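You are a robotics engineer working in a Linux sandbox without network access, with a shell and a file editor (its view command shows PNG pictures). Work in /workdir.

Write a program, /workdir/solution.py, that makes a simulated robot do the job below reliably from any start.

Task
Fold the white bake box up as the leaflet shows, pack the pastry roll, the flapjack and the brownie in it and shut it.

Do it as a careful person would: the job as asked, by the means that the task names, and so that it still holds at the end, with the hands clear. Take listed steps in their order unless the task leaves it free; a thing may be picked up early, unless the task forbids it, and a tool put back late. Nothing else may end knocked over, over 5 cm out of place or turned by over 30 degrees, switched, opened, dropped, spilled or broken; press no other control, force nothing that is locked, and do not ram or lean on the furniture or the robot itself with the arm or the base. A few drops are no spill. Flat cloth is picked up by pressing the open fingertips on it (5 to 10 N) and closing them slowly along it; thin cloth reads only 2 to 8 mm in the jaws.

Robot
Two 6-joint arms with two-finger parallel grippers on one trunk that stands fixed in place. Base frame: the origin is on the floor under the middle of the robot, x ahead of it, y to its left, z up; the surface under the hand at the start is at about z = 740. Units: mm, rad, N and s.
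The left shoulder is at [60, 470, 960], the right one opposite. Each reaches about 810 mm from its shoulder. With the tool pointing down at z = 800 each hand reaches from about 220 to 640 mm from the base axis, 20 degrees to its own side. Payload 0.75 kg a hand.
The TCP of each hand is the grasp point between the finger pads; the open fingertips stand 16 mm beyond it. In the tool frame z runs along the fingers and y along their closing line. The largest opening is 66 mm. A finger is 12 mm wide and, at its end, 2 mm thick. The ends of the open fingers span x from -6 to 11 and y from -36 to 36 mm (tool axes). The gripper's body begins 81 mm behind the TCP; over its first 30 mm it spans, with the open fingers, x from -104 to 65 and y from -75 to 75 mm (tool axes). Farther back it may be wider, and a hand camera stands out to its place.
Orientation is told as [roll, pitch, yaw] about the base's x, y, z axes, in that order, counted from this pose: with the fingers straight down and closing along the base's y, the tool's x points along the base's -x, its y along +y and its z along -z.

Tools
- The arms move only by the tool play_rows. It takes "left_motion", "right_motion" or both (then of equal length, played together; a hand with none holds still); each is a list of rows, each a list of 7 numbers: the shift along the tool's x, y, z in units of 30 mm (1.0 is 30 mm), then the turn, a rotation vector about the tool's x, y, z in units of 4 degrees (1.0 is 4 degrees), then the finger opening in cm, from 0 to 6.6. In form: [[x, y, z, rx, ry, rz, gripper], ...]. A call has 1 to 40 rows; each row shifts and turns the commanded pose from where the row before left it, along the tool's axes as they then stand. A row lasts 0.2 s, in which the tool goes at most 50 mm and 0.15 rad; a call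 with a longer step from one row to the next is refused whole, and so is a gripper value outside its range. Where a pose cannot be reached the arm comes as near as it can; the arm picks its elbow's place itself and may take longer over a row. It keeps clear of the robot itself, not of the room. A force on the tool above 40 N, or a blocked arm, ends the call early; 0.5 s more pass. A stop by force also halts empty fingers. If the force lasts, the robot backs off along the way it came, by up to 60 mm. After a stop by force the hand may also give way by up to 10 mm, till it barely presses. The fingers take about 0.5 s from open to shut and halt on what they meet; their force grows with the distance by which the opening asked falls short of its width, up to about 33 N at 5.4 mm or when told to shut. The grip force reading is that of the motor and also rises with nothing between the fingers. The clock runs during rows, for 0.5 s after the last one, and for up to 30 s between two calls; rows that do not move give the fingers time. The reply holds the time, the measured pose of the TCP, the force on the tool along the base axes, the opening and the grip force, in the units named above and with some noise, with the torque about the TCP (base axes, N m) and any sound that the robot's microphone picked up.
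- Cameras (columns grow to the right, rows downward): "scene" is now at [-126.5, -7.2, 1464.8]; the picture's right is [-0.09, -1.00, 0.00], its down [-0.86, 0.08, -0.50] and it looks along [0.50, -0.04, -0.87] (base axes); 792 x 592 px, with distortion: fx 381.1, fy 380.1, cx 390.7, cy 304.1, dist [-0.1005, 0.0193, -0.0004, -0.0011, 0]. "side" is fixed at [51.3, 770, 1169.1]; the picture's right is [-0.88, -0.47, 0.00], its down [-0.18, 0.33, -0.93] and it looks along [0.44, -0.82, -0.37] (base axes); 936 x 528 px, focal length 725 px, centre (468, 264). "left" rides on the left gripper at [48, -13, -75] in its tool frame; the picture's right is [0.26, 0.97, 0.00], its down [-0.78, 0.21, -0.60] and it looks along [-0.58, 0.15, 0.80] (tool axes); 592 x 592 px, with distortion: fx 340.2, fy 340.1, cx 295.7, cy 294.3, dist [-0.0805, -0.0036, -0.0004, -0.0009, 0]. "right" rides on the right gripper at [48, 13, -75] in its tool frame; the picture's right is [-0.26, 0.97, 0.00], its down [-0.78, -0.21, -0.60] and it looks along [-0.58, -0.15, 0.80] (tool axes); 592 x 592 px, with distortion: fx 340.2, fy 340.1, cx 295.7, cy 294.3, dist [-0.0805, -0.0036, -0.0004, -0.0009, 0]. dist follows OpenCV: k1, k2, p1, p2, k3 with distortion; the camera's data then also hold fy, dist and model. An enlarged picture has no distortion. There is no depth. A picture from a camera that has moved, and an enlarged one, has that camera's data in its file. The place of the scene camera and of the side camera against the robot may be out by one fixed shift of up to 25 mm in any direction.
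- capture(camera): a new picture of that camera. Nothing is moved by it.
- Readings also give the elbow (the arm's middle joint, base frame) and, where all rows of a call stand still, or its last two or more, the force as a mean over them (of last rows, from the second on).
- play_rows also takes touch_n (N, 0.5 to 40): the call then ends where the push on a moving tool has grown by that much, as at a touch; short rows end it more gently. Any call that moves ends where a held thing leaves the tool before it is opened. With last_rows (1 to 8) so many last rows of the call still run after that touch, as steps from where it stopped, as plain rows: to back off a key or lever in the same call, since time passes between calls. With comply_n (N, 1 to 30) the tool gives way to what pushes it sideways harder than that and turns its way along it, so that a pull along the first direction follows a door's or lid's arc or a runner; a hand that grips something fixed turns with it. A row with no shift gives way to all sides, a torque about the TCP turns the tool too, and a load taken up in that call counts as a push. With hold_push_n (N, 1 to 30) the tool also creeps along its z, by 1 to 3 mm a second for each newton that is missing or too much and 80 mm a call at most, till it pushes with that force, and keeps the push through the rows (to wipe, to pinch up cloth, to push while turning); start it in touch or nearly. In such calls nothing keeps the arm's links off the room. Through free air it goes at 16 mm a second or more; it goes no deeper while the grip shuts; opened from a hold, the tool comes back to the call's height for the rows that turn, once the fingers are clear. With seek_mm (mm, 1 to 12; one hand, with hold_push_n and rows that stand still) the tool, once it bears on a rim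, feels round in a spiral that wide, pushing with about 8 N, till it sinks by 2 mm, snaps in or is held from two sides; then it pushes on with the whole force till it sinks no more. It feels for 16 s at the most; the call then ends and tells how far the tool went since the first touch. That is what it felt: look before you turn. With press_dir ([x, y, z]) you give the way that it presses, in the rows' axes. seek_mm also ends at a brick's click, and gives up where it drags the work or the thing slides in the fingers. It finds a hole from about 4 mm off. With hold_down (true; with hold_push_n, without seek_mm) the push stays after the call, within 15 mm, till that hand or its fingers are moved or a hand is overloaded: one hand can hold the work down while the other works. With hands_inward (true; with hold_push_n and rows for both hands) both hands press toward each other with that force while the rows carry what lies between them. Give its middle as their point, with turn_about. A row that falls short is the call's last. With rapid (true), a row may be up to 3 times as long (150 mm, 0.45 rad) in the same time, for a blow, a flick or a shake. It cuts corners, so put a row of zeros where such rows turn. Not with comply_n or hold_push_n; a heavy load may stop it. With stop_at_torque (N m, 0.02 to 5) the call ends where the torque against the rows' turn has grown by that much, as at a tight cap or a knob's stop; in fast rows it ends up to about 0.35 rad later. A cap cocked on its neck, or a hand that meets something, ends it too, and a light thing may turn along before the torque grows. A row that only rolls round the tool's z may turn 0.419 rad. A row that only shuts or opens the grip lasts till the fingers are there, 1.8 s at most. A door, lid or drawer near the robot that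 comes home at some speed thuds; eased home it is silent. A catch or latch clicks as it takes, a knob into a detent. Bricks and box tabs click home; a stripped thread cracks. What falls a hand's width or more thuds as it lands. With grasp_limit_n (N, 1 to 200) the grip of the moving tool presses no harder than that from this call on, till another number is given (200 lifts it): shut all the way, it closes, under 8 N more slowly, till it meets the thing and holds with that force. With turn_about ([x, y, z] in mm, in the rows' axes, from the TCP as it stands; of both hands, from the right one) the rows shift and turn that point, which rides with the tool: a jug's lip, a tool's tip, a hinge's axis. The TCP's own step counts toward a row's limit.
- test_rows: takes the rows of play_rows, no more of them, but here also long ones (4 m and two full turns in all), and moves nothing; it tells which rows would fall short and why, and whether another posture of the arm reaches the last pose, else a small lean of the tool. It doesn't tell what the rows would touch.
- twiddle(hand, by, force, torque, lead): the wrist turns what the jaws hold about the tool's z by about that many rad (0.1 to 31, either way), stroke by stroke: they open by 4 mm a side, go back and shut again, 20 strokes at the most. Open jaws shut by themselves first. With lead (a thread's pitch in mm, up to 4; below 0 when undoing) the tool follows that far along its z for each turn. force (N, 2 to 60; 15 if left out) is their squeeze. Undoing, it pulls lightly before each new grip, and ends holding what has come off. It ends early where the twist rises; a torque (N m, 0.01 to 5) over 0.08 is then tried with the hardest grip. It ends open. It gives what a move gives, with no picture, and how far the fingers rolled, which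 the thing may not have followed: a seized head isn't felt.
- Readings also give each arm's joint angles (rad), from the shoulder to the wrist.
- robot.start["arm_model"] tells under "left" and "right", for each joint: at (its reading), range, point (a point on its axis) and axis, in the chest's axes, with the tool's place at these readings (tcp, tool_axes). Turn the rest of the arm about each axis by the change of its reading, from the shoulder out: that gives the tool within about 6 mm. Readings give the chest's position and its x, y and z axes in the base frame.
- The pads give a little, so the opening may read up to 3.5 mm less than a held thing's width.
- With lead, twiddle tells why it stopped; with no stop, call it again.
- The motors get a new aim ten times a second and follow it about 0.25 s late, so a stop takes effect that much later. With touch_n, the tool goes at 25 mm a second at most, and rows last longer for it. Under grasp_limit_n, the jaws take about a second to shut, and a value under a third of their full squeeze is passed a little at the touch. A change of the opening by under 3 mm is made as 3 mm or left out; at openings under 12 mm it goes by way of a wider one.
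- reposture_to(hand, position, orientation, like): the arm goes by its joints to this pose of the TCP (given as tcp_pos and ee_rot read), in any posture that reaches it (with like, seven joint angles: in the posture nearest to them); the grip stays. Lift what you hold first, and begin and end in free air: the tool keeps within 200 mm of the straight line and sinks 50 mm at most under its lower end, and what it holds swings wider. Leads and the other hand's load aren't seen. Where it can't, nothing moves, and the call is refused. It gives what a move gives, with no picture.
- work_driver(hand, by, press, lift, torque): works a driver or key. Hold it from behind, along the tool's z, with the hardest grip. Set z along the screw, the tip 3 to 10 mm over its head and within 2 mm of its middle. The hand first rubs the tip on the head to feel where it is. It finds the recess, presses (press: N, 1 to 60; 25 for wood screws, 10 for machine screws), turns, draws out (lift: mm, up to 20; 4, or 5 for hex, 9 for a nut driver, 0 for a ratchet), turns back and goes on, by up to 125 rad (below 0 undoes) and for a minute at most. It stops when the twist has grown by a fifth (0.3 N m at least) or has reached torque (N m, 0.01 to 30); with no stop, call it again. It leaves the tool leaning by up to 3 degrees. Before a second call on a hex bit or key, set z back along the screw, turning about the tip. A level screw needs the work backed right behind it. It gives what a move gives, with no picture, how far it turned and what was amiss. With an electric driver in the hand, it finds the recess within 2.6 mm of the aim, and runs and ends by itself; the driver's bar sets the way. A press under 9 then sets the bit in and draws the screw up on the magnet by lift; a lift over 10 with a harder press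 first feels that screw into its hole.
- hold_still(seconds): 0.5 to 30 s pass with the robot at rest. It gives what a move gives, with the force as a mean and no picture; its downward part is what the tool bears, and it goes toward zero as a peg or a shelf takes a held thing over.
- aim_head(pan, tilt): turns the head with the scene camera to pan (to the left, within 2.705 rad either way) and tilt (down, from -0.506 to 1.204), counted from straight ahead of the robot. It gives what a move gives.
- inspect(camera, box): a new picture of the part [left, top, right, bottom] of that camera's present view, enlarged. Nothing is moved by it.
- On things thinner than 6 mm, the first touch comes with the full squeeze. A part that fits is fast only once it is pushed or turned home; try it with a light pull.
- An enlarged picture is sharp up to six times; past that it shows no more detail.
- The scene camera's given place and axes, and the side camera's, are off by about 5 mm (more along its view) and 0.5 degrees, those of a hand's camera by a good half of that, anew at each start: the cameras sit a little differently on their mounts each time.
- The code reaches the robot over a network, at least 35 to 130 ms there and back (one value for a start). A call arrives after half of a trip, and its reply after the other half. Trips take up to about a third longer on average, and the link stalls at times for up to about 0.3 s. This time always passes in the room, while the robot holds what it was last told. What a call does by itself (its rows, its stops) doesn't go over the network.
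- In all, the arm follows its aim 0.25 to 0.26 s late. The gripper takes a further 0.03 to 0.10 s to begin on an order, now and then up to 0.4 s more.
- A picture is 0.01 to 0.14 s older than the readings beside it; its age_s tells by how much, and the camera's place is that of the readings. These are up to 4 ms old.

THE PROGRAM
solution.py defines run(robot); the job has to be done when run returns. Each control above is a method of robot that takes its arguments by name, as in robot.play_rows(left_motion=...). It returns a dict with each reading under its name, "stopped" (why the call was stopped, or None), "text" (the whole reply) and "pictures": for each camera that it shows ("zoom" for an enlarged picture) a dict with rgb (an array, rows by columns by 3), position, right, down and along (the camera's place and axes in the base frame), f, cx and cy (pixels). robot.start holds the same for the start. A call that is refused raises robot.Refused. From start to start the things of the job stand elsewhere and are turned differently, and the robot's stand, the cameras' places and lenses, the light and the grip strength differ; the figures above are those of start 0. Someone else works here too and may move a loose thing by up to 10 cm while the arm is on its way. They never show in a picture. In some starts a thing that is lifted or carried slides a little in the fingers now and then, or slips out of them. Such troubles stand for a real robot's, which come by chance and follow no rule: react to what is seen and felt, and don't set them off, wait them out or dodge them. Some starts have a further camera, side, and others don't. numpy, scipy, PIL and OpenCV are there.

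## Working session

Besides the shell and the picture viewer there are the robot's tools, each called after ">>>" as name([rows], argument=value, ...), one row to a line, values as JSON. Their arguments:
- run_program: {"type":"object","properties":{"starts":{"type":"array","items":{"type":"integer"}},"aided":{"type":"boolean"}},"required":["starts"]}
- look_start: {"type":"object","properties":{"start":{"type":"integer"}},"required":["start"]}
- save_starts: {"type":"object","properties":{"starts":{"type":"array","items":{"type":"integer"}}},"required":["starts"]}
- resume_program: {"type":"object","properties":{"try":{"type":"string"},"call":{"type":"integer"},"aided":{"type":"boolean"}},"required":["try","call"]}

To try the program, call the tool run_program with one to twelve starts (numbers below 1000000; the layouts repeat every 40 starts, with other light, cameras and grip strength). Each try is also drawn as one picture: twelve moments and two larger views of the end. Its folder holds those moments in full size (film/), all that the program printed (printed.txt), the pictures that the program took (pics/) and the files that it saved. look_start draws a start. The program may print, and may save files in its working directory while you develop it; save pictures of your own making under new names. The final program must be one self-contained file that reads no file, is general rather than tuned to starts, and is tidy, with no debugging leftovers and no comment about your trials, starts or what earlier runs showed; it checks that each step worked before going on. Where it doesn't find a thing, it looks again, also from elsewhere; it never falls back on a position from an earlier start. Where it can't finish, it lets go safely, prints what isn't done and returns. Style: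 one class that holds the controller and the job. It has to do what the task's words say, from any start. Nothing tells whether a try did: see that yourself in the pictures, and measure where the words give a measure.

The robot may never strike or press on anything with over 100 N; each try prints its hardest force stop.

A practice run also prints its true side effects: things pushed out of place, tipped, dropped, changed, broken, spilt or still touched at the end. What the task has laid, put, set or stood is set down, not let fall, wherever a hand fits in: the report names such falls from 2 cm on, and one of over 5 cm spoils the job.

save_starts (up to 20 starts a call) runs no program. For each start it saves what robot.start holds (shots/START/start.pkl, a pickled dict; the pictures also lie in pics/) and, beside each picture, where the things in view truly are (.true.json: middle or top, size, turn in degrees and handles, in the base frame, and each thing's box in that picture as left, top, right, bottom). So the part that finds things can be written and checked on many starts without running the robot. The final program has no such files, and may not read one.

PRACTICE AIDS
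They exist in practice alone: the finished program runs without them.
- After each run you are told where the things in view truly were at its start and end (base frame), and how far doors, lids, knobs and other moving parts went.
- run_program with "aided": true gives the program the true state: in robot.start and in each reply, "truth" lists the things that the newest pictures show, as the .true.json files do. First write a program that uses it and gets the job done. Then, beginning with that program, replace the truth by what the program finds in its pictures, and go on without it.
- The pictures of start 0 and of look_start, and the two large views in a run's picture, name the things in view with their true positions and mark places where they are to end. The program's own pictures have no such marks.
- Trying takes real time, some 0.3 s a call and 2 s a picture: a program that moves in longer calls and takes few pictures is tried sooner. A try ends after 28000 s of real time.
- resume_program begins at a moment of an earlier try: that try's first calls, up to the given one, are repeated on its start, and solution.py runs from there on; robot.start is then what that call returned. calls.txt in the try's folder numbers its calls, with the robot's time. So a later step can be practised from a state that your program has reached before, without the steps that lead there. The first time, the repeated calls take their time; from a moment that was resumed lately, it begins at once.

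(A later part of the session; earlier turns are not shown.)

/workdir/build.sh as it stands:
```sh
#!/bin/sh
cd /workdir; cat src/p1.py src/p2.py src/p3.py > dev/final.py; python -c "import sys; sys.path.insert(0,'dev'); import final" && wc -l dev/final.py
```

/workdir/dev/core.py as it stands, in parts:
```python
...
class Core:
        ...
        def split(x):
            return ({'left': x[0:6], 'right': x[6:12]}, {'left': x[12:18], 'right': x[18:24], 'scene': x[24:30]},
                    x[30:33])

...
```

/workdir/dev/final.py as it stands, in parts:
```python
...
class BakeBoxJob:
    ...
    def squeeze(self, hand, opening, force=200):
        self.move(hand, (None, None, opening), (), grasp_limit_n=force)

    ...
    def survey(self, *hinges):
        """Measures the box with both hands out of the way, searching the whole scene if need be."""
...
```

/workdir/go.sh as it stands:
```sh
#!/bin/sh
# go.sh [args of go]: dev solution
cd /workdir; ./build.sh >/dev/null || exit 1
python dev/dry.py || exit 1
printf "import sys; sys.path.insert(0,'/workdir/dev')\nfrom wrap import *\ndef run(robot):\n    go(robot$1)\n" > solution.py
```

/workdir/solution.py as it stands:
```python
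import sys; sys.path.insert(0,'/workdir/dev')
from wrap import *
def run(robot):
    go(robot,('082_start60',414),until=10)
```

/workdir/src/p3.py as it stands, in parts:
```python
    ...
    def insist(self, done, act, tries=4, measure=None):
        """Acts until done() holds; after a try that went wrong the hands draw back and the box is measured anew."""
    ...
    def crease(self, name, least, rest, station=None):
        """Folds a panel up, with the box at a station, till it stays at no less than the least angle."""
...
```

```bash
cd /workdir && ./lk 083_start60 | cut -c1-170; for r in runs/082_*; do echo "## $(basename $r)"; ./lk $(basename $r) | grep -m3 -A0 "~fo:" | tail -2 ; ./lk $(basename $r) | grep "~fo:" | sed -n 4p; done
```

```text
[414] === 10 lock the front wall t=963
[414] * try (lock_front)
[418] look r .97/.96: fr44 to22(29) in8(0)
[427] look .99/.99: fr(42) to(31) in(0) RS(83)
[431] look r .99/.99:
[436] look .99/.99:
[439] ~fo: | l -37,160,55 lag 2,1,-1 w56 g0
[443] ~fo: TILT1 fr92 to43 in15 LFE101 RS81 RFE102 | l -37,58,56 lag 3,2,0 w59 g0
[444] ~fo: fr87 to58 in33 LFE92 RS83 RFE92 | l -36,61,50 lag 3,1,-2 w41 g3
[445] ~fo: to82 in79 LFE90 RS88 RFE90 | l -37,64,45 lag -1,6,-18 w26 g4
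[447] ~fo: | l -37,59,41 lag -5,10,-26 w34 g1
[448] ~fo: in74 | l -38,58,31 lag -4,5,-15 w34 g0
[449] ~fo: in76 | l -38,61,20 lag -2,-0,-8 w29 g1
[450] ~fo: fr90 to70 in110 | l -38,70,12 lag -1,-1,-1 w8 g24
[451] ~push<ease_pinch: | l -38,70,12 lag -1,-0,-1 w8 g23
[452] ~squeeze<ease_pinch: | l -38,70,12 lag -1,-1,-1 w8 g23
[453] ~squeeze<ease_pinch: | l -38,70,12 lag -1,-0,-1 w8 g24
[454] ~squeeze<ease_pinch: | l -38,70,12 lag 0,-1,-1 w14 g0
[455] ~squeeze<ease_pinch: | l -38,70,12 lag 1,-0,-1 w9 g6
[457] ~: | r 66,72,75 lag 1,-0,1 w0 g26
[462] ~land<bear_down: TILT1 to75 in106 | r 66,72,54 lag 0,0,1 w0 g26
[463] <> heard: click, click
[463] ~push<bear_down: TILT1 to82 in98 | r 66,72,54 lag -0,0,-0 w0 g26
[465] ~: | r 66,-50,80 lag 1,2,-0 w0 g26
[466] ~: | l -38,70,12 lag 3,-1,3 w45 g0
[475] look .94/.95: fr(89) to(90) in(90) LS(89) LFE(90) RS(89) RFE(90)
[475] * try (fold_front)
[480] look r .96/.95: to81(90) in98(90)
[485] ~land<bear_down: | r 0,69,54 lag -1,0,0 w0 g26
[486] ~push<bear_down: to83 in96 | r 0,69,54 lag -1,0,0 w0 g26
[487] ~push<bear_down: to89 in90 | r 0,69,54 lag -0,-1,-1 w0 g26
[488] ~push<bear_down: | r 0,69,54 lag -0,-1,-1 w0 g26
[489] = end: fr89 to90 in89 LS89 LFE90 LBE90 RS89 RFE90 RBE90
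## 082_start43
[492] ~fo: TILT3 fr94 to46 in10 ba3 LFE115 RS81 RFE121 | l -37,58,56 lag 5,1,3 w58 g0
[493] ~fo: fr89 to71 in13 ba-0 LFE102 RS85 RFE102 | l -36,61,50 lag 4,1,-1 w42 g3
[494] ~fo: to98 in61 LFE90 RS92 RFE90 | l -37,64,45 lag -2,8,-19 w28 g3
## 082_start59
[435] ~fo: TILT1 fr92 to41 in18 LFE100 RFE102 | l -37,58,56 lag 6,1,1 w58 g0
[436] ~fo: fr87 to51 in40 LFE95 RFE91 | l -36,61,50 lag 5,-0,-0 w42 g2
[437] ~fo: to45 in82 LFE89 RS84 RFE89 | l -37,64,45 lag 5,1,-3 w28 g5
## 082_start60
[443] ~fo: TILT1 fr92 to43 in15 LFE101 RS81 RFE102 | l -37,58,56 lag 3,2,1 w59 g0
[444] ~fo: fr85 to62 in36 LFE89 RS84 RFE89 | l -36,61,50 lag 3,2,-4 w41 g2
[449] ~fo: fr89 in98 RS87 | l -37,64,45 lag -3,7,-18 w26 g4
## 082_start61
[490] ~fo: TILT1 fr94 to41 in15 LFE116 RS81 RFE121 | l -37,58,56 lag 3,1,1 w59 g0
[491] ~fo: fr89 to69 in19 LFE100 RS85 RFE99 | l -36,61,50 lag 2,0,-2 w42 g3
[492] ~fo: to97 in62 LFE90 RS90 RFE90 | l -37,64,45 lag -4,7,-20 w26 g4
## 082_start62
[434] ~fo: TILT3 fr94 to46 in10 ba3 LFE118 RS81 RFE125 | l -37,58,56 lag 4,1,2 w59 g0
[435] ~fo: fr89 to71 in14 ba-0 LFE104 RS85 RFE101 | l -36,61,50 lag 3,-0,-1 w42 g3
[436] ~fo: to98 in52 LFE90 RS90 RFE90 | l -37,64,45 lag 1,5,-14 w26 g3
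## 082_start63
[460] ~fo: TILT2 fr92 to41 in19 ba2 LFE100 RS82 RFE105 | l -37,58,56 lag 4,4,1 w59 g0
[461] ~fo: fr84 to56 in39 ba-0 LFE92 RFE88 | l -36,61,50 lag 3,3,-2 w42 g3
[462] ~fo: fr88 to51 in100 LFE89 RS86 | l -37,64,45 lag 3,6,-12 w26 g4
## 082_start64
[470] ~fo: TILT1 fr93 to34 in24 LFE105 RFE107 | l -37,58,56 lag 4,3,1 w58 g0
[471] ~fo: fr88 to38 in56 LFE93 RFE91 | l -36,61,50 lag 2,3,-1 w42 g2
[472] ~fo: to24 in96 LFE89 RFE89 | l -37,64,45 lag 1,1,-2 w30 g6
## 082_start65
[444] ~fo: TILT3 fr94 to47 in10 ba3 LFE119 RS81 RFE124 | l -37,58,56 lag 4,2,1 w58 g0
[445] ~fo: fr88 to74 in14 ba-0 LFE102 RS86 RFE99 | l -36,61,50 lag 3,1,-2 w41 g3
[446] ~fo: to94 in67 LFE90 RS90 RFE90 | l -37,64,45 lag -0,7,-19 w28 g3
## 082_start66
[467] ~fo: TILT3 fr95 to47 in10 ba3 LFE116 RS81 RFE136 | l -37,58,56 lag 4,1,0 w59 g0
[468] ~fo: fr93 to62 in16 ba-0 LFE112 RFE109 | l -36,61,50 lag 3,-2,1 w42 g2
[469] ~fo: to66 in26 LFE110 RS86 | l -37,64,45 lag 4,-2,5 w31 g9
## 082_start67
[462] ~fo: TILT1 fr94 to41 in13 LFE115 RS81 RFE120 | l -37,58,56 lag 3,2,2 w59 g0
[463] ~fo: fr90 to69 in18 LFE100 RS85 RFE100 | l -36,61,50 lag 2,1,-2 w42 g2
[464] ~fo: to98 in59 LFE90 RS90 RFE90 | l -37,64,45 lag -2,6,-18 w27 g3
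## 082_start68
[498] ~fo: TILT2 fr94 to41 in15 ba2 LFE109 RS82 RFE126 | l -37,58,56 lag 5,1,3 w59 g0
[499] ~fo: fr90 to66 in19 ba-0 LFE101 RS85 RFE98 | l -36,61,50 lag 4,-0,-1 w42 g3
[500] ~fo: to98 in53 LFE90 RS90 RFE90 | l -37,64,45 lag 0,6,-17 w28 g3
## 082_start69
[438] ~fo: TILT3 fr94 to45 in10 ba3 LFE120 RS81 RFE123 | l -37,58,56 lag 4,4,0 w59 g0
[439] ~fo: fr90 to70 in13 ba-0 LFE105 RS85 RFE105 | l -36,61,50 lag 3,1,-1 w42 g3
[440] ~fo: fr84 to86 in32 LFE93 RS91 RFE93 | l -37,64,45 lag 3,2,-3 w28 g7
```

```bash
cd /workdir && cat > dev/topstat.py <<'E'
import re,glob,sys
for r in sorted(sum((glob.glob(f'/workdir/runs/{p}_*') for p in sys.argv[1:]),[])):
    try: L=open(r+'/log.txt').read()
    except: continue
    m=re.search(r'=== 9 (.*?)=== 10 (.*?)(=== 11|$)',L,re.S)
    if not m: continue
    s=r.split('/')[-1]; to=inn=0; pk=None
    for l in m.group(1).split('\n'):
        a=re.search(r' to(-?\d+)',l); b=re.search(r' in(-?\d+)',l)
        if a: to=int(a.group(1))
        if b: inn=int(b.group(1))
        if 'land<pry' in l: pk=[0,0]; e0=int(re.search(r'err -?\d+,(-?\d+)',l).group(1)) if 'err' in l else 0
        if pk and '~pry' in l:
            pk=[max(pk[0],to),max(pk[1],inn)]; e=re.search(r'err -?\d+,(-?\d+)',l); e1=int(e.group(1)) if e else 0
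        if pk and 'look' in l:
            est=re.search(r' to-?\d*\((\d+)\)',l); s+=f' | peak {pk[0]}/{pk[1]} rest {to}/{inn} est {est.group(1) if est else to} slid {e1-e0}'; pk=None
        if '~raise_front' in l and ' fr' in l and '51,88' in l: s+=f" || fr{re.search(r' fr(-?[0-9]+)',l).group(1)} {to}/{inn}"
    ii=[int(x) for x in re.findall(r' in(\d+)',m.group(2))]; tt=[int(x) for x in re.findall(r' to(\d+)',m.group(2))]
    print(s,'=>',max(ii or [0]),'POOR' if max(ii or [0])>115 else '')
E
python dev/topstat.py 080 082
```

```text
080_start40 | peak 14/14 rest 6/-1 est 4 slid 7 | peak 36/14 rest 17/0 est 17 slid 5 || fr88 25/4 => 108 
080_start41 | peak 30/14 rest 12/0 est 12 slid 7 | peak 44/13 rest 21/0 est 21 slid 5 || fr72 55/8 => 112 
080_start46 | peak 20/26 rest 4/14 est 16 slid 7 || fr88 11/19 => 124 POOR
080_start47 | peak 33/14 rest 16/1 est 16 slid 5 || fr88 22/4 => 109 
080_start48 | peak 33/14 rest 15/1 est 15 slid 7 || fr87 22/4 => 110 
080_start49 | peak 14/34 rest 0/17 est 14 slid 10 || fr90 5/24 => 125 POOR
080_start50 | peak 28/17 rest 9/6 est 14 slid 7 || fr88 18/10 => 109 
080_start51 | peak 31/14 rest 14/0 est 14 slid 6 || fr88 21/4 => 110 
080_start52 | peak 34/14 rest 16/1 est 16 slid 2 || fr88 23/4 => 110 
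080_start53 | peak 15/14 rest 9/-1 est 7 slid 2 | peak 40/14 rest 20/1 est 20 slid 4 || fr83 34/5 => 109 
080_start54 | peak 15/14 rest 6/-1 est 4 slid 6 | peak 30/17 rest 11/5 est 14 slid 6 || fr88 21/9 => 109 
082_start43 | peak 14/14 rest 6/-1 est 6 slid 8 | peak 35/13 rest 16/0 est 16 slid 5 || fr88 24/4 => 109 
082_start59 | peak 28/17 rest 9/5 est 12 slid 6 | peak 38/22 rest 15/9 est 21 slid 5 || fr71 47/18 => 122 POOR
082_start60 | peak 27/16 rest 8/4 est 11 slid 8 | peak 39/19 rest 19/8 est 25 slid 6 || fr78 39/14 => 122 POOR
082_start61 | peak 14/14 rest 6/-1 est 4 slid 8 | peak 34/16 rest 10/4 est 12 slid 10 || fr88 21/8 => 109 
082_start62 | peak 34/14 rest 16/1 est 16 slid 3 || fr88 23/4 => 110 
082_start63 | peak 29/16 rest 8/5 est 10 slid 10 | peak 33/24 rest 12/10 est 19 slid 10 || fr71 47/21 => 121 POOR
082_start64 | peak 27/16 rest 9/5 est 11 slid 8 | peak 31/29 rest 10/13 est 20 slid 11 || fr82 27/20 => 122 POOR
082_start65 | peak 33/14 rest 16/1 est 16 slid 5 || fr88 23/4 => 110 
082_start66 | peak 31/14 rest 15/1 est 15 slid 6 || fr90 22/4 => 108 
082_start67 | peak 14/14 rest 5/-1 est 4 slid 8 | peak 31/15 rest 12/3 est 12 slid 6 || fr87 22/7 => 110 
082_start68 | peak 16/14 rest 7/-1 est 5 slid 7 | peak 31/17 rest 12/5 est 14 slid 11 || fr86 21/9 => 109 
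082_start69 | peak 32/14 rest 15/1 est 15 slid 4 || fr88 22/4 => 109 
```

```bash
cd /workdir && python - <<'E'
import sys; sys.path.insert(0,'dev'); from sub import sub
sub('p3',"""        for limit in (9, 8, 9, 8):
            self.squeeze(LEFT, 0, limit)
            if self.last['left_finger_force'] < 16:
                return
            if limit == 8:
                self.squeeze(LEFT, 14)
""","""        self.squeeze(LEFT, 0, 9)
        if self.last['left_finger_force'] > 15:
            self.squeeze(LEFT, 14)
            self.squeeze(LEFT, 0, 9)
""")
sub('p3','''    def raise_front(self):
        """The right hand holds the base while the left slides a finger under the inner wall and lifts the front."""
''','''    def lift_front(self, kink):
        """The right hand holds the base while the left slides a finger under the inner wall and lifts the front.

        For the finger to get under it, the inner wall is first kinked up at the upper crease, by at least this angle.
        """
''')
sub('p3',"self.crease('top', 12, 20, FOR_WALLS)","self.crease('top', kink, 20, FOR_WALLS)")
sub('p3',"""        self.survey('front')

    def fold_over""","""        self.survey('front')

    def raise_front(self):
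        kinks = itertools.count(8.5, 3)
        self.insist(lambda: self.angle['front'] > 38, lambda: self.lift_front(next(kinks)))

    def fold_over""")
sub('p3',"lambda: self.insist(lambda: self.angle['front'] > 38, self.raise_front)),","self.raise_front),")
E
./go.sh ",('082_start65',766),until=17"
```

```text
dry (388, -37, 4) 636 calls
dry (444, -196, -156) 665 calls
```

>>> resume_program(try="082_start65", call=766, aided=true)

```text
start 65: the program ran to its end; ended at 2042 s after 120 calls; force stops 0; side effects: none; picture: runs/084_start65/film.png
truly, at the start (base frame, mm): white bake box middle [492.0, -261.0, 741.0], turned -153.0 degrees; pastry roll middle [656.0, 132.0, 758.0], turned -103.0 degrees; white bake box inside top [493.0, -262.0, 743.0], turned -153.0 degrees; flapjack middle [584.0, 154.0, 755.0], turned -112.0 degrees; brownie middle [509.0, 176.0, 756.0], turned -99.0 degrees; white bake box right front ear middle [342.0, -224.0, 741.0], turned to -0.0 degrees (shut 90.0, open 0.0); white bake box wall top middle [434.0, -146.0, 741.0], turned to -0.0 degrees (shut 90.0, open 0.0); white bake box front wall middle [447.0, -171.0, 741.0], turned to -0.0 degrees (shut 90.0, open 0.0); white bake box inner wall middle [421.0, -120.0, 741.0], turned to -0.0 degrees (shut 90.0, open 0.0); white bake box right side middle [387.0, -313.0, 741.0], turned to 0.0 degrees (shut 90.0, open 0.0); white bake box left front ear middle [552.0, -119.0, 741.0], turned to -0.0 degrees (shut 90.0, open 0.0); white bake box left side middle [597.0, -208.0, 741.0], turned to 0.0 degrees (shut 90.0, open 0.0); white bake box right back ear middle [432.0, -402.0, 741.0], turned to 0.0 degrees (shut 90.0, open 0.0); white bake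 box back wall middle [537.0, -350.0, 741.0], turned to -0.0 degrees (shut 90.0, open 0.0); white bake box left back ear middle [641.0, -297.0, 741.0], turned to 0.0 degrees (shut 90.0, open 0.0); baking sheet middle [584.0, 154.0, 744.0], turned -107.0 degrees
truly, at the end (base frame, mm): white bake box middle [362.0, -135.0, 741.0], turned -161.0 degrees; pastry roll middle [308.0, -163.0, 757.0], turned -65.0 degrees; white bake box inside top [362.0, -137.0, 743.0], turned -161.0 degrees; flapjack middle [415.0, -127.0, 754.0], turned -72.0 degrees; brownie middle [363.0, -144.0, 755.0], turned -161.0 degrees; white bake box lid flap middle [438.0, -356.0, 863.0], turned to 58.3 degrees (shut 90.0, open 0.0); white bake box right lid wing middle [334.0, -322.0, 824.0], turned to 90.0 degrees (shut 90.0, open 0.0); white bake box lid middle [419.0, -301.0, 806.0], turned to -0.3 degrees (shut 90.0, open 0.0); orange t-shirt middle [634.0, 454.0, 775.0], its own corners (two of the hem, then the upper outer ends) [[694.0, 478.0, 741.0], [643.0, 431.0, 741.0], [528.0, 465.0, 741.0], [610.0, 493.0, 741.0]], the middle of its top edge [618.0, 475.0, 817.0], 17% lying open; white bake box left lid wing middle [499.0, -265.0, 824.0], turned to 89.6 degrees (shut 90.0, open 0.0); white bake box right back ear middle [325.0, -223.0, 767.0], turned to 89.6 degrees (shut 90.0, open 0.0); white bake box back wall middle [393.0, -226.0, 755.0], turned to 32.4 degrees (shut 90.0, open 0.0); white bake box right side middle [275.0, -165.0, 767.0], turned to 89.2 degrees (shut 90.0, open 0.0)
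truly, parts that move: white bake box right front ear turns from 90 (shut) to 0 (open) degrees: -0 at the start, -8.9 to 140.8 on the way, 89.6 at the end; white bake box wall top turns from 90 (shut) to 0 (open) degrees: -0 at the start, -0.5 to 94.7 on the way, 89.6 at the end; white bake box front wall turns from 90 (shut) to 0 (open) degrees: -0 at the start, -1.3 to 94 on the way, 89.4 at the end; white bake box inner wall turns from 90 (shut) to 0 (open) degrees: -0 at the start, -0 to 110.2 on the way, 89.6 at the end; white bake box right side turns from 90 (shut) to 0 (open) degrees: 0 at the start, 0 to 140.5 on the way, 89.2 at the end; white bake box left front ear turns from 90 (shut) to 0 (open) degrees: -0 at the start, -7 to 142.1 on the way, 89.6 at the end; white bake box left side turns from 90 (shut) to 0 (open) degrees: 0 at the start, 0 to 139.6 on the way, 89.2 at the end; white bake box right back ear turns from 90 (shut) to 0 (open) degrees: 0 at the start, -9.1 to 152.4 on the way, 89.6 at the end
[785] trying again, as stopped in row 7 (left hand): the held thing left the tool; the commanded pose is now the measured one
[811] trying again, as stopped in row 4 (left hand): the held thing left the tool; the commanded pose is now the measured one
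ended at step 18 call 886 time 2041.5
```

```bash
cd /workdir; ./lg 084_start65 766 850 v | grep -v "park" | cut -c1-190; cat runs/084_start65/printed.txt | tail -5
```

```text
[766] === 15 pack the pastry roll t=1750
[767] bakes pa 363,156,-31 (err -2,-2,2) fl 304,199,-41 (err 0,-2,0) br 239,246,66 (err -2,-2,4)
[767] * try (pack)
[770] ~swing<travel: | l 357,180,85 lag 0,1,-0 w63 g0
[771] ~put: | l 357,180,60 lag 2,0,2 w63 g0
[774] ~put: | l 363,154,18 lag 2,-2,7 w63 g0
[775] ~squeeze<put: | l 363,154,18 lag 3,-2,3 w42 g6
[776] ~put: | l 363,154,58 lag -2,1,-4 w40 g4
[777] ~rise<put: | l 363,154,82 lag -1,0,-2 w40 g3
[778] ~swing<put: | l -40,-9,83 lag -0,1,-3 w40 g3
[779] ~put: | l -40,-9,45 lag -1,0,-2 w40 g3
[783] STOP stopped in row 7 (left hand): the held thing left the tool; the commanded pose is now the measured one
[785] ~put: | l -40,-10,15 lag 0,1,-2 w35 g3
[785] TROUBLE stopped in row 7 (left hand): the held thing left the tool; the commanded pose is now the measured one
[787] STOP stopped in row 1 (left hand): the force on the tool changed by as much as was asked; the commanded pose now lies on the row's line, as far along as the tool got
[789] ~withdraw: | l -40,-8,12 lag 0,0,-0 w35 g2
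[790] ~squeeze<withdraw: | l -40,-8,12 lag 0,1,-1 w45 g0
[792] ~squeeze<withdraw: | r -198,-379,210 lag 0,0,-0 w66 g0
[798] look .98/.98:
[799] bakes pa -41,-7,0 (err -1,-2,1) fl 304,199,-41 (err -0,-3,0) br 239,245,65 (err -2,-2,3)
[799] = end: ba33 fl58 LBE90 LW90 RS89 RBE90 RW90
[799] === 16 pack the flapjack t=1822
[800] bakes pa -40,-7,1 (err 0,-2,1) fl 304,199,-41 (err -0,-3,0) br 240,246,63 (err -2,-1,1)
[800] * try (pack)
[802] ~swing<travel: | l 313,222,85 lag 1,-1,0 w60 g0
[803] ~put: | l 313,222,57 lag -2,1,-1 w60 g0
[807] ~put: | l 304,199,15 lag -0,-1,0 w60 g0
[808] ~squeeze<put: | l 304,199,15 lag 2,-2,1 w39 g4
[809] STOP stopped in row 4 (left hand): the held thing left the tool; the commanded pose is now the measured one
[811] ~put: | l 303,199,51 lag -1,1,-3 w0 g19
[811] TROUBLE stopped in row 4 (left hand): the held thing left the tool; the commanded pose is now the measured one
[813] ~squeeze<withdraw: | l 301,202,43 lag -0,0,0 w10 g0
[815] ~squeeze<withdraw: | r -197,-380,211 lag -0,-0,0 w66 g0
[821] look .97/.97:
[822] bakes pa -41,-7,1 (err -1,-2,1) fl 306,197,-41 (err 0,-3,-0) br 240,246,63 (err -2,-1,2)
[822] * try (pack)
[824] ~swing<travel: | l 315,221,85 lag 1,-0,1 w60 g0
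[825] ~put: | l 315,221,57 lag 1,-1,1 w60 g0
[829] ~put: | l 306,197,15 lag 1,-0,1 w60 g0
[830] ~squeeze<put: | l 306,197,15 lag 3,-3,2 w39 g4
[831] ~put: | l 306,197,55 lag 2,-2,4 w39 g4
[832] ~rise<put: | l 306,197,82 lag -0,-1,1 w39 g3
[833] ~swing<put: | l 40,-7,83 lag 1,-1,0 w38 g5
[834] ~put: | l 40,-7,45 lag 0,1,-1 w38 g5
[838] ~put: | l 40,-7,13 lag -1,-3,4 w38 g4
[839] ~squeeze<put: | l 40,-7,13 lag -1,-3,4 w47 g0
[840] ~put: | l 40,-7,88 lag -1,-1,5 w47 g0
[846] look .97/.97:
[847] bakes pa -41,-7,1 (err -1,-2,1) fl 39,-8,-1 (err 2,-0,-1) br 239,247,64 (err -2,-1,2)
[847] = end: ba33 fl58 LW90 RS89 RBE90 RW90
[847] === 17 pack the brownie t=1938
[848] bakes pa -41,-7,-1 (err -1,-2,-1) fl 39,-11,0 (err 3,-2,0) br 239,247,64 (err -2,-1,2)
[848] * try (pack)
[849] bakes pa -41,-7,1 (err -1,-2,1) fl 39,-8,-1 (err 2,-0,-1) br 239,247,64 (err -2,-1,2)
[785] trying again, as stopped in row 7 (left hand): the held thing left the tool; the commanded pose is now the measured one
[811] trying again, as stopped in row 4 (left hand): the held thing left the tool; the commanded pose is now the measured one
ended at step 18 call 886 time 2041.5
```

```bash
cd /workdir && ./go.sh "" && cp dev/final.py dev/final_085.py
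```

```text
dry (388, -37, 4) 636 calls
dry (444, -196, -156) 665 calls
```

>>> run_program(starts=[42,44,70,71,72,73,74,75,76,77,78,79], aided=true)

```text
start 42: the program ran to its end; ended at 2467 s after 1123 calls; force stops 1, the hardest at 42 N; side effects: none; picture: runs/085_start42/film.png
truly, at the start (base frame, mm): white bake box middle [417.0, -145.0, 741.0], turned -175.0 degrees; pastry roll middle [467.0, 250.0, 758.0], turned 52.0 degrees; white bake box inside top [417.0, -146.0, 743.0], turned -175.0 degrees; flapjack middle [523.0, 200.0, 755.0], turned 43.0 degrees; brownie middle [581.0, 148.0, 756.0], turned 56.0 degrees; baking sheet middle [523.0, 200.0, 744.0], turned 48.0 degrees; white bake box right front ear middle [291.0, -56.0, 741.0], turned to -0.0 degrees (shut 90.0, open 0.0); white bake box right side middle [300.0, -155.0, 741.0], turned to 0.0 degrees (shut 90.0, open 0.0); white bake box front wall middle [408.0, -45.0, 741.0], turned to -0.0 degrees (shut 90.0, open 0.0); white bake box wall top middle [405.0, -17.0, 741.0], turned to -0.0 degrees (shut 90.0, open 0.0); white bake box inner wall middle [403.0, 12.0, 741.0], turned to -0.0 degrees (shut 90.0, open 0.0); white bake box right back ear middle [309.0, -254.0, 741.0], turned to 0.0 degrees (shut 90.0, open 0.0); white bake box back wall middle [426.0, -244.0, 741.0], turned to -0.0 degrees (shut 90.0, open 0.0); white bake box left front ear middle [524.0, -35.0, 741.0], turned to -0.0 degrees (shut 90.0, open 0.0); white bake box left side middle [533.0, -134.0, 741.0], turned to 0.0 degrees (shut 90.0, open 0.0); orange t-shirt middle [534.0, 504.0, 775.0], its own corners (two of the hem, then the upper outer ends) [[593.0, 529.0, 741.0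], [543.0, 481.0, 741.0], [428.0, 515.0, 741.0], [509.0, 543.0, 741.0]], the middle of its top edge [518.0, 525.0, 817.0], 17% lying open
truly, at the end (base frame, mm): white bake box middle [357.0, -137.0, 741.0], turned -161.0 degrees; pastry roll middle [305.0, -164.0, 757.0], turned -62.0 degrees; white bake box inside top [358.0, -139.0, 743.0], turned -161.0 degrees; flapjack middle [412.0, -124.0, 754.0], turned -76.0 degrees; brownie middle [358.0, -140.0, 755.0], turned 18.0 degrees; orange t-shirt middle [534.0, 504.0, 775.0], its own corners (two of the hem, then the upper outer ends) [[593.0, 529.0, 741.0], [543.0, 481.0, 741.0], [428.0, 515.0, 741.0], [509.0, 543.0, 741.0]], the middle of its top edge [518.0, 525.0, 817.0], 17% lying open; white bake box right back ear middle [320.0, -225.0, 767.0], turned to 89.5 degrees (shut 90.0, open 0.0); lens cloth middle [487.0, -826.0, 756.0], its own corners [[459.0, -751.0, 741.0], [468.0, -832.0, 741.0], [552.0, -942.0, 741.0], [429.0, -852.0, 741.0]], 24% lying open; white bake box back wall middle [381.0, -209.0, 767.0], turned to 87.6 degrees (shut 90.0, open 0.0); baking sheet middle [523.0, 200.0, 744.0], turned 48.0 degrees; white bake box right lid wing middle [276.0, -170.0, 771.0], turned to 88.0 degrees (shut 90.0, open 0.0); white bake box right side middle [270.0, -167.0, 767.0], turned to 89.5 degrees (shut 90.0, open 0.0); white bake box left back ear middle [440.0, -184.0, 767.0], turned to 89.5 degrees (shut 90.0, open 0.0)
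truly, parts that move: white bake box right front ear turns from 90 (shut) to 0 (open) degrees: -0 at the start, -9.3 to 141.4 on the way, 89.6 at the end; white bake box right side turns from 90 (shut) to 0 (open) degrees: 0 at the start, 0 to 140.7 on the way, 89.5 at the end; white bake box front wall turns from 90 (shut) to 0 (open) degrees: -0 at the start, -1.8 to 94.2 on the way, 89.4 at the end; white bake box wall top turns from 90 (shut) to 0 (open) degrees: -0 at the start, -0.5 to 97 on the way, 89.3 at the end; white bake box inner wall turns from 90 (shut) to 0 (open) degrees: -0 at the start, -0 to 109.4 on the way, 89.9 at the end; white bake box right back ear turns from 90 (shut) to 0 (open) degrees: 0 at the start, -9.5 to 152.2 on the way, 89.5 at the end; white bake box back wall turns from 90 (shut) to 0 (open) degrees: -0 at the start, -1 to 90.5 on the way, 87.6 at the end; white bake box left front ear turns from 90 (shut) to 0 (open) degrees: -0 at the start, -8.6 to 140.6 on the way, 89.6 at the end
[504] pressing no harder, as stopped in row 1 (right hand): the force on the tool passed its limit at 42 N (the readings are from after the stop); the commanded pose is now the measured one
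ended at step 19 call 1123 time 2466.7

start 44: the program ran to its end; ended at 2270 s after 989 calls; force stops 0; side effects: none; picture: runs/085_start44/film.png
truly, at the start (base frame, mm): white bake box middle [480.0, -137.0, 741.0], turned -173.0 degrees; pastry roll middle [571.0, 193.0, 758.0], turned -68.0 degrees; white bake box inside top [480.0, -139.0, 743.0], turned -173.0 degrees; flapjack middle [500.0, 169.0, 755.0], turned -77.0 degrees; brownie middle [426.0, 145.0, 756.0], turned -64.0 degrees; white bake box right side middle [364.0, -151.0, 741.0], turned to 0.0 degrees (shut 90.0, open 0.0); white bake box right front ear middle [352.0, -52.0, 741.0], turned to -0.0 degrees (shut 90.0, open 0.0); white bake box right back ear middle [376.0, -250.0, 741.0], turned to 0.0 degrees (shut 90.0, open 0.0); white bake box front wall middle [468.0, -38.0, 741.0], turned to -0.0 degrees (shut 90.0, open 0.0); white bake box back wall middle [492.0, -236.0, 741.0], turned to -0.0 degrees (shut 90.0, open 0.0); white bake box wall top middle [465.0, -9.0, 741.0], turned to -0.0 degrees (shut 90.0, open 0.0); baking sheet middle [500.0, 169.0, 744.0], turned -72.0 degrees; white bake box inner wall middle [462.0, 19.0, 741.0], turned to -0.0 degrees (shut 90.0, open 0.0); white bake box left side middle [597.0, -123.0, 741.0], turned to 0.0 degrees (shut 90.0, open 0.0); white bake box right lid wing middle [398.0, -346.0, 741.0], turned to 0.0 degrees (shut 90.0, open 0.0); white bake box lid middle [503.0, -330.0, 741.0], turned to 0.0 degrees (shut 90.0, open 0.0)
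truly, at the end (base frame, mm): white bake box middle [356.0, -135.0, 741.0], turned -162.0 degrees; pastry roll middle [299.0, -156.0, 757.0], turned -66.0 degrees; white bake box inside top [356.0, -136.0, 743.0], turned -162.0 degrees; flapjack middle [411.0, -123.0, 754.0], turned -76.0 degrees; brownie middle [358.0, -141.0, 755.0], turned -72.0 degrees; orange t-shirt middle [584.0, 454.0, 775.0], its own corners (two of the hem, then the upper outer ends) [[644.0, 478.0, 741.0], [593.0, 431.0, 741.0], [478.0, 465.0, 741.0], [560.0, 493.0, 741.0]], the middle of its top edge [568.0, 475.0, 817.0], 17% lying open; white bake box right back ear middle [318.0, -222.0, 767.0], turned to 89.5 degrees (shut 90.0, open 0.0); white bake box back wall middle [379.0, -206.0, 767.0], turned to 87.6 degrees (shut 90.0, open 0.0); baking sheet middle [500.0, 169.0, 744.0], turned -72.0 degrees; white bake box right lid wing middle [274.0, -166.0, 772.0], turned to 90.4 degrees (shut 90.0, open 0.0); white bake box right side middle [268.0, -163.0, 767.0], turned to 89.4 degrees (shut 90.0, open 0.0); lens cloth middle [537.0, -876.0, 756.0], its own corners [[509.0, -802.0, 741.0], [517.0, -883.0, 741.0], [601.0, -992.0, 741.0], [479.0, -902.0, 741.0]], 24% lying open
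truly, parts that move: white bake box right side turns from 90 (shut) to 0 (open) degrees: 0 at the start, 0 to 140.3 on the way, 89.4 at the end; white bake box right front ear turns from 90 (shut) to 0 (open) degrees: -0 at the start, -8.5 to 141.2 on the way, 89.6 at the end; white bake box right back ear turns from 90 (shut) to 0 (open) degrees: 0 at the start, -8.7 to 151.9 on the way, 89.5 at the end; white bake box front wall turns from 90 (shut) to 0 (open) degrees: -0 at the start, -2 to 93.9 on the way, 89.4 at the end; white bake box back wall turns from 90 (shut) to 0 (open) degrees: -0 at the start, -0.7 to 90.5 on the way, 87.6 at the end; white bake box wall top turns from 90 (shut) to 0 (open) degrees: -0 at the start, -0.5 to 97.1 on the way, 89.4 at the end; white bake box inner wall turns from 90 (shut) to 0 (open) degrees: -0 at the start, -1.2 to 110.4 on the way, 89.8 at the end; white bake box left side turns from 90 (shut) to 0 (open) degrees: 0 at the start, 0 to 141.6 on the way, 89.4 at the end
ended at step 19 call 989 time 2269.7

start 70: the program ran to its end; ended at 2271 s after 1004 calls; force stops 2, the hardest at 45 N; side effects: none; picture: runs/085_start70/film.png
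truly, at the start (base frame, mm): white bake box middle [401.0, -303.0, 741.0], turned 172.0 degrees; pastry roll middle [330.0, 134.0, 758.0], turned 66.0 degrees; white bake box inside top [401.0, -304.0, 743.0], turned 172.0 degrees; flapjack middle [396.0, 99.0, 755.0], turned 57.0 degrees; brownie middle [465.0, 62.0, 756.0], turned 70.0 degrees; white bake box right front ear middle [300.0, -186.0, 741.0], turned to -0.0 degrees (shut 90.0, open 0.0); white bake box front wall middle [415.0, -204.0, 741.0], turned to -0.0 degrees (shut 90.0, open 0.0); white bake box right side middle [285.0, -285.0, 741.0], turned to 0.0 degrees (shut 90.0, open 0.0); white bake box wall top middle [420.0, -175.0, 741.0], turned to -0.0 degrees (shut 90.0, open 0.0); white bake box inner wall middle [424.0, -147.0, 741.0], turned to -0.0 degrees (shut 90.0, open 0.0); white bake box right back ear middle [270.0, -384.0, 741.0], turned to 0.0 degrees (shut 90.0, open 0.0); white bake box back wall middle [386.0, -401.0, 741.0], turned to -0.0 degrees (shut 90.0, open 0.0); white bake box left front ear middle [531.0, -221.0, 741.0], turned to -0.0 degrees (shut 90.0, open 0.0); white bake box left side middle [517.0, -320.0, 741.0], turned to 0.0 degrees (shut 90.0, open 0.0); white bake box left back ear middle [502.0, -418.0, 741.0], turned to 0.0 degrees (shut 90.0, open 0.0); baking sheet middle [396.0, 99.0, 744.0], turned 62.0 degrees
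truly, at the end (base frame, mm): white bake box middle [364.0, -138.0, 741.0], turned -162.0 degrees; pastry roll middle [307.0, -161.0, 757.0], turned 111.0 degrees; white bake box inside top [365.0, -140.0, 743.0], turned -162.0 degrees; flapjack middle [414.0, -126.0, 754.0], turned 109.0 degrees; brownie middle [365.0, -146.0, 755.0], turned 18.0 degrees; orange t-shirt middle [534.0, 404.0, 775.0], its own corners (two of the hem, then the upper outer ends) [[594.0, 428.0, 741.0], [543.0, 381.0, 741.0], [428.0, 415.0, 741.0], [510.0, 443.0, 741.0]], the middle of its top edge [518.0, 425.0, 817.0], 17% lying open; white bake box right back ear middle [326.0, -226.0, 767.0], turned to 89.5 degrees (shut 90.0, open 0.0); white bake box back wall middle [388.0, -210.0, 767.0], turned to 87.6 degrees (shut 90.0, open 0.0); white bake box right lid wing middle [283.0, -170.0, 771.0], turned to 89.9 degrees (shut 90.0, open 0.0); box leaflet middle [673.0, -348.0, 873.0], turned -95.0 degrees; white bake box right side middle [277.0, -167.0, 767.0], turned to 89.6 degrees (shut 90.0, open 0.0); white bake box left back ear middle [446.0, -186.0, 767.0], turned to 89.5 degrees (shut 90.0, open 0.0)
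truly, parts that move: white bake box right front ear turns from 90 (shut) to 0 (open) degrees: -0 at the start, -7.8 to 142.3 on the way, 89.6 at the end; white bake box front wall turns from 90 (shut) to 0 (open) degrees: -0 at the start, -1.5 to 96.1 on the way, 89.4 at the end; white bake box right side turns from 90 (shut) to 0 (open) degrees: 0 at the start, 0 to 140 on the way, 89.6 at the end; white bake box wall top turns from 90 (shut) to 0 (open) degrees: -0 at the start, -0.5 to 96.7 on the way, 88.5 at the end; white bake box inner wall turns from 90 (shut) to 0 (open) degrees: -0 at the start, -0 to 109.8 on the way, 90.7 at the end; white bake box right back ear turns from 90 (shut) to 0 (open) degrees: 0 at the start, -8 to 152.5 on the way, 89.5 at the end; white bake box back wall turns from 90 (shut) to 0 (open) degrees: -0 at the start, -1 to 90.5 on the way, 87.6 at the end; white bake box left front ear turns from 90 (shut) to 0 (open) degrees: -0 at the start, -10 to 139.7 on the way, 89.6 at the end
[467] trying again, as stopped in row 1 (left hand): the force on the tool passed its limit at 45 N (the readings are from after the stop); the commanded pose is now the measured one
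[527] pressing no harder, as stopped in row 1 (right hand): the force on the tool passed its limit at 40 N (the readings are from after the stop); the commanded pose is now the measured one
ended at step 19 call 1004 time 2271.4

start 71: the program ran to its end; ended at 2067 s after 907 calls; force stops 0; side effects: none; picture: runs/085_start71/film.png
truly, at the start (base frame, mm): white bake box middle [430.0, -189.0, 741.0], turned -172.0 degrees; pastry roll middle [344.0, 283.0, 758.0], turned -15.0 degrees; white bake box inside top [430.0, -191.0, 743.0], turned -172.0 degrees; flapjack middle [320.0, 212.0, 755.0], turned -24.0 degrees; brownie middle [294.0, 139.0, 756.0], turned -11.0 degrees; baking sheet middle [320.0, 212.0, 744.0], turned -19.0 degrees; white bake box right front ear middle [301.0, -105.0, 741.0], turned to -0.0 degrees (shut 90.0, open 0.0); white bake box inner wall middle [409.0, -33.0, 741.0], turned to -0.0 degrees (shut 90.0, open 0.0); white bake box right side middle [314.0, -204.0, 741.0], turned to 0.0 degrees (shut 90.0, open 0.0); white bake box wall top middle [413.0, -61.0, 741.0], turned to -0.0 degrees (shut 90.0, open 0.0); white bake box front wall middle [417.0, -90.0, 741.0], turned to -0.0 degrees (shut 90.0, open 0.0); orange t-shirt middle [534.0, 504.0, 775.0], its own corners (two of the hem, then the upper outer ends) [[594.0, 528.0, 741.0], [543.0, 481.0, 741.0], [428.0, 515.0, 741.0], [510.0, 543.0, 741.0]], the middle of its top edge [518.0, 525.0, 817.0], 17% lying open; white bake box left front ear middle [533.0, -74.0, 741.0], turned to -0.0 degrees (shut 90.0, open 0.0); white bake box right back ear middle [327.0, -303.0, 741.0], turned to 0.0 degrees (shut 90.0, open 0.0); white bake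 box back wall middle [443.0, -288.0, 741.0], turned to -0.0 degrees (shut 90.0, open 0.0); white bake box left side middle [546.0, -173.0, 741.0], turned to 0.0 degrees (shut 90.0, open 0.0)
truly, at the end (base frame, mm): white bake box middle [358.0, -137.0, 741.0], turned -161.0 degrees; pastry roll middle [300.0, -158.0, 757.0], turned -68.0 degrees; white bake box inside top [358.0, -139.0, 743.0], turned -161.0 degrees; flapjack middle [408.0, -122.0, 754.0], turned -72.0 degrees; brownie middle [357.0, -143.0, 755.0], turned 18.0 degrees; orange t-shirt middle [534.0, 504.0, 775.0], its own corners (two of the hem, then the upper outer ends) [[594.0, 528.0, 741.0], [543.0, 481.0, 741.0], [428.0, 515.0, 741.0], [510.0, 543.0, 741.0]], the middle of its top edge [518.0, 525.0, 817.0], 17% lying open; baking sheet middle [320.0, 212.0, 744.0], turned -19.0 degrees; lens cloth middle [487.0, -826.0, 756.0], its own corners [[459.0, -752.0, 741.0], [467.0, -833.0, 741.0], [551.0, -942.0, 741.0], [429.0, -852.0, 741.0]], 24% lying open; white bake box right back ear middle [321.0, -225.0, 767.0], turned to 89.4 degrees (shut 90.0, open 0.0); white bake box back wall middle [382.0, -209.0, 767.0], turned to 87.8 degrees (shut 90.0, open 0.0); white bake box right lid wing middle [277.0, -168.0, 774.0], turned to 93.0 degrees (shut 90.0, open 0.0); white bake box right side middle [271.0, -167.0, 767.0], turned to 89.2 degrees (shut 90.0, open 0.0)
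truly, parts that move: white bake box right front ear turns from 90 (shut) to 0 (open) degrees: -0 at the start, -8.9 to 142 on the way, 89.6 at the end; white bake box inner wall turns from 90 (shut) to 0 (open) degrees: -0 at the start, -1.3 to 114.7 on the way, 91.6 at the end; white bake box right side turns from 90 (shut) to 0 (open) degrees: 0 at the start, 0 to 140.5 on the way, 89.2 at the end; white bake box wall top turns from 90 (shut) to 0 (open) degrees: -0 at the start, -0.5 to 89.6 on the way, 87.6 at the end; white bake box front wall turns from 90 (shut) to 0 (open) degrees: -0 at the start, -1.3 to 94 on the way, 89.4 at the end; white bake box left front ear turns from 90 (shut) to 0 (open) degrees: -0 at the start, -10.3 to 138.7 on the way, 89.6 at the end; white bake box right back ear turns from 90 (shut) to 0 (open) degrees: 0 at the start, -9.1 to 152.4 on the way, 89.4 at the end; white bake box back wall turns from 90 (shut) to 0 (open) degrees: -0 at the start, -0.9 to 90.5 on the way, 87.8 at the end
ended at step 19 call 907 time 2062.2

start 72: the program ran to its end; ended at 2155 s after 942 calls; force stops 0; side effects: none; picture: runs/085_start72/film.png
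truly, at the start (base frame, mm): white bake box middle [396.0, -249.0, 741.0], turned 175.0 degrees; pastry roll middle [395.0, 188.0, 758.0], turned -10.0 degrees; white bake box inside top [396.0, -250.0, 743.0], turned 175.0 degrees; flapjack middle [377.0, 115.0, 755.0], turned -19.0 degrees; brownie middle [358.0, 39.0, 756.0], turned -6.0 degrees; white bake box front wall middle [404.0, -149.0, 741.0], turned to -0.0 degrees (shut 90.0, open 0.0); white bake box wall top middle [406.0, -120.0, 741.0], turned to -0.0 degrees (shut 90.0, open 0.0); white bake box inner wall middle [409.0, -92.0, 741.0], turned to -0.0 degrees (shut 90.0, open 0.0); white bake box right front ear middle [288.0, -140.0, 741.0], turned to -0.0 degrees (shut 90.0, open 0.0); white bake box right side middle [279.0, -239.0, 741.0], turned to 0.0 degrees (shut 90.0, open 0.0); white bake box left front ear middle [521.0, -158.0, 741.0], turned to -0.0 degrees (shut 90.0, open 0.0); white bake box left side middle [513.0, -258.0, 741.0], turned to 0.0 degrees (shut 90.0, open 0.0); white bake box back wall middle [388.0, -348.0, 741.0], turned to -0.0 degrees (shut 90.0, open 0.0); white bake box right back ear middle [271.0, -338.0, 741.0], turned to 0.0 degrees (shut 90.0, open 0.0); white bake box left back ear middle [505.0, -357.0, 741.0], turned to 0.0 degrees (shut 90.0, open 0.0); baking sheet middle [377.0, 115.0, 744.0], turned -14.0 degrees
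truly, at the end (base frame, mm): white bake box middle [368.0, -128.0, 741.0], turned -160.0 degrees; pastry roll middle [311.0, -153.0, 757.0], turned -68.0 degrees; white bake box inside top [368.0, -130.0, 743.0], turned -160.0 degrees; flapjack middle [422.0, -111.0, 754.0], turned -70.0 degrees; brownie middle [370.0, -134.0, 755.0], turned 21.0 degrees; orange t-shirt middle [534.0, 404.0, 775.0], its own corners (two of the hem, then the upper outer ends) [[594.0, 428.0, 741.0], [543.0, 381.0, 741.0], [428.0, 415.0, 741.0], [510.0, 443.0, 741.0]], the middle of its top edge [518.0, 425.0, 817.0], 17% lying open; white bake box right back ear middle [333.0, -217.0, 767.0], turned to 89.5 degrees (shut 90.0, open 0.0); white bake box back wall middle [394.0, -198.0, 767.0], turned to 87.6 degrees (shut 90.0, open 0.0); white bake box right lid wing middle [288.0, -162.0, 772.0], turned to 91.4 degrees (shut 90.0, open 0.0); baking sheet middle [377.0, 115.0, 744.0], turned -14.0 degrees; white bake box right side middle [282.0, -160.0, 767.0], turned to 89.4 degrees (shut 90.0, open 0.0)
truly, parts that move: white bake box front wall turns from 90 (shut) to 0 (open) degrees: -0 at the start, -2.3 to 92.9 on the way, 89.4 at the end; white bake box wall top turns from 90 (shut) to 0 (open) degrees: -0 at the start, -0.4 to 97.7 on the way, 88.1 at the end; white bake box inner wall turns from 90 (shut) to 0 (open) degrees: -0 at the start, -0.8 to 110 on the way, 91.1 at the end; white bake box right front ear turns from 90 (shut) to 0 (open) degrees: -0 at the start, -7.8 to 140.2 on the way, 89.6 at the end; white bake box right side turns from 90 (shut) to 0 (open) degrees: 0 at the start, 0 to 140 on the way, 89.4 at the end; white bake box left front ear turns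 from 90 (shut) to 0 (open) degrees: -0 at the start, -8.7 to 138 on the way, 89.6 at the end; white bake box left side turns from 90 (shut) to 0 (open) degrees: 0 at the start, 0 to 140.5 on the way, 89.4 at the end; white bake box back wall turns from 90 (shut) to 0 (open) degrees: -0 at the start, -0.4 to 90.5 on the way, 87.6 at the end
ended at step 19 call 942 time 2155.2

start 73: the program ran to its end; ended at 2072 s after 907 calls; force stops 0; side effects: none; picture: runs/085_start73/film.png
truly, at the start (base frame, mm): white bake box middle [392.0, -229.0, 741.0], turned -167.0 degrees; pastry roll middle [468.0, 188.0, 758.0], turned -24.0 degrees; white bake box inside top [393.0, -230.0, 743.0], turned -167.0 degrees; flapjack middle [433.0, 122.0, 755.0], turned -33.0 degrees; brownie middle [396.0, 53.0, 756.0], turned -20.0 degrees; baking sheet middle [433.0, 122.0, 744.0], turned -28.0 degrees; white bake box inner wall middle [356.0, -76.0, 741.0], turned to -0.0 degrees (shut 90.0, open 0.0); white bake box front wall middle [369.0, -131.0, 741.0], turned to -0.0 degrees (shut 90.0, open 0.0); white bake box wall top middle [363.0, -103.0, 741.0], turned to -0.0 degrees (shut 90.0, open 0.0); white bake box right side middle [278.0, -256.0, 741.0], turned to 0.0 degrees (shut 90.0, open 0.0); white bake box right front ear middle [255.0, -158.0, 741.0], turned to -0.0 degrees (shut 90.0, open 0.0); white bake box back wall middle [415.0, -326.0, 741.0], turned to -0.0 degrees (shut 90.0, open 0.0); white bake box left side middle [506.0, -202.0, 741.0], turned to 0.0 degrees (shut 90.0, open 0.0); white bake box left front ear middle [483.0, -104.0, 741.0], turned to -0.0 degrees (shut 90.0, open 0.0); white bake box right back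 ear middle [301.0, -352.0, 741.0], turned to 0.0 degrees (shut 90.0, open 0.0); white bake box left back ear middle [529.0, -298.0, 741.0], turned to 0.0 degrees (shut 90.0, open 0.0)
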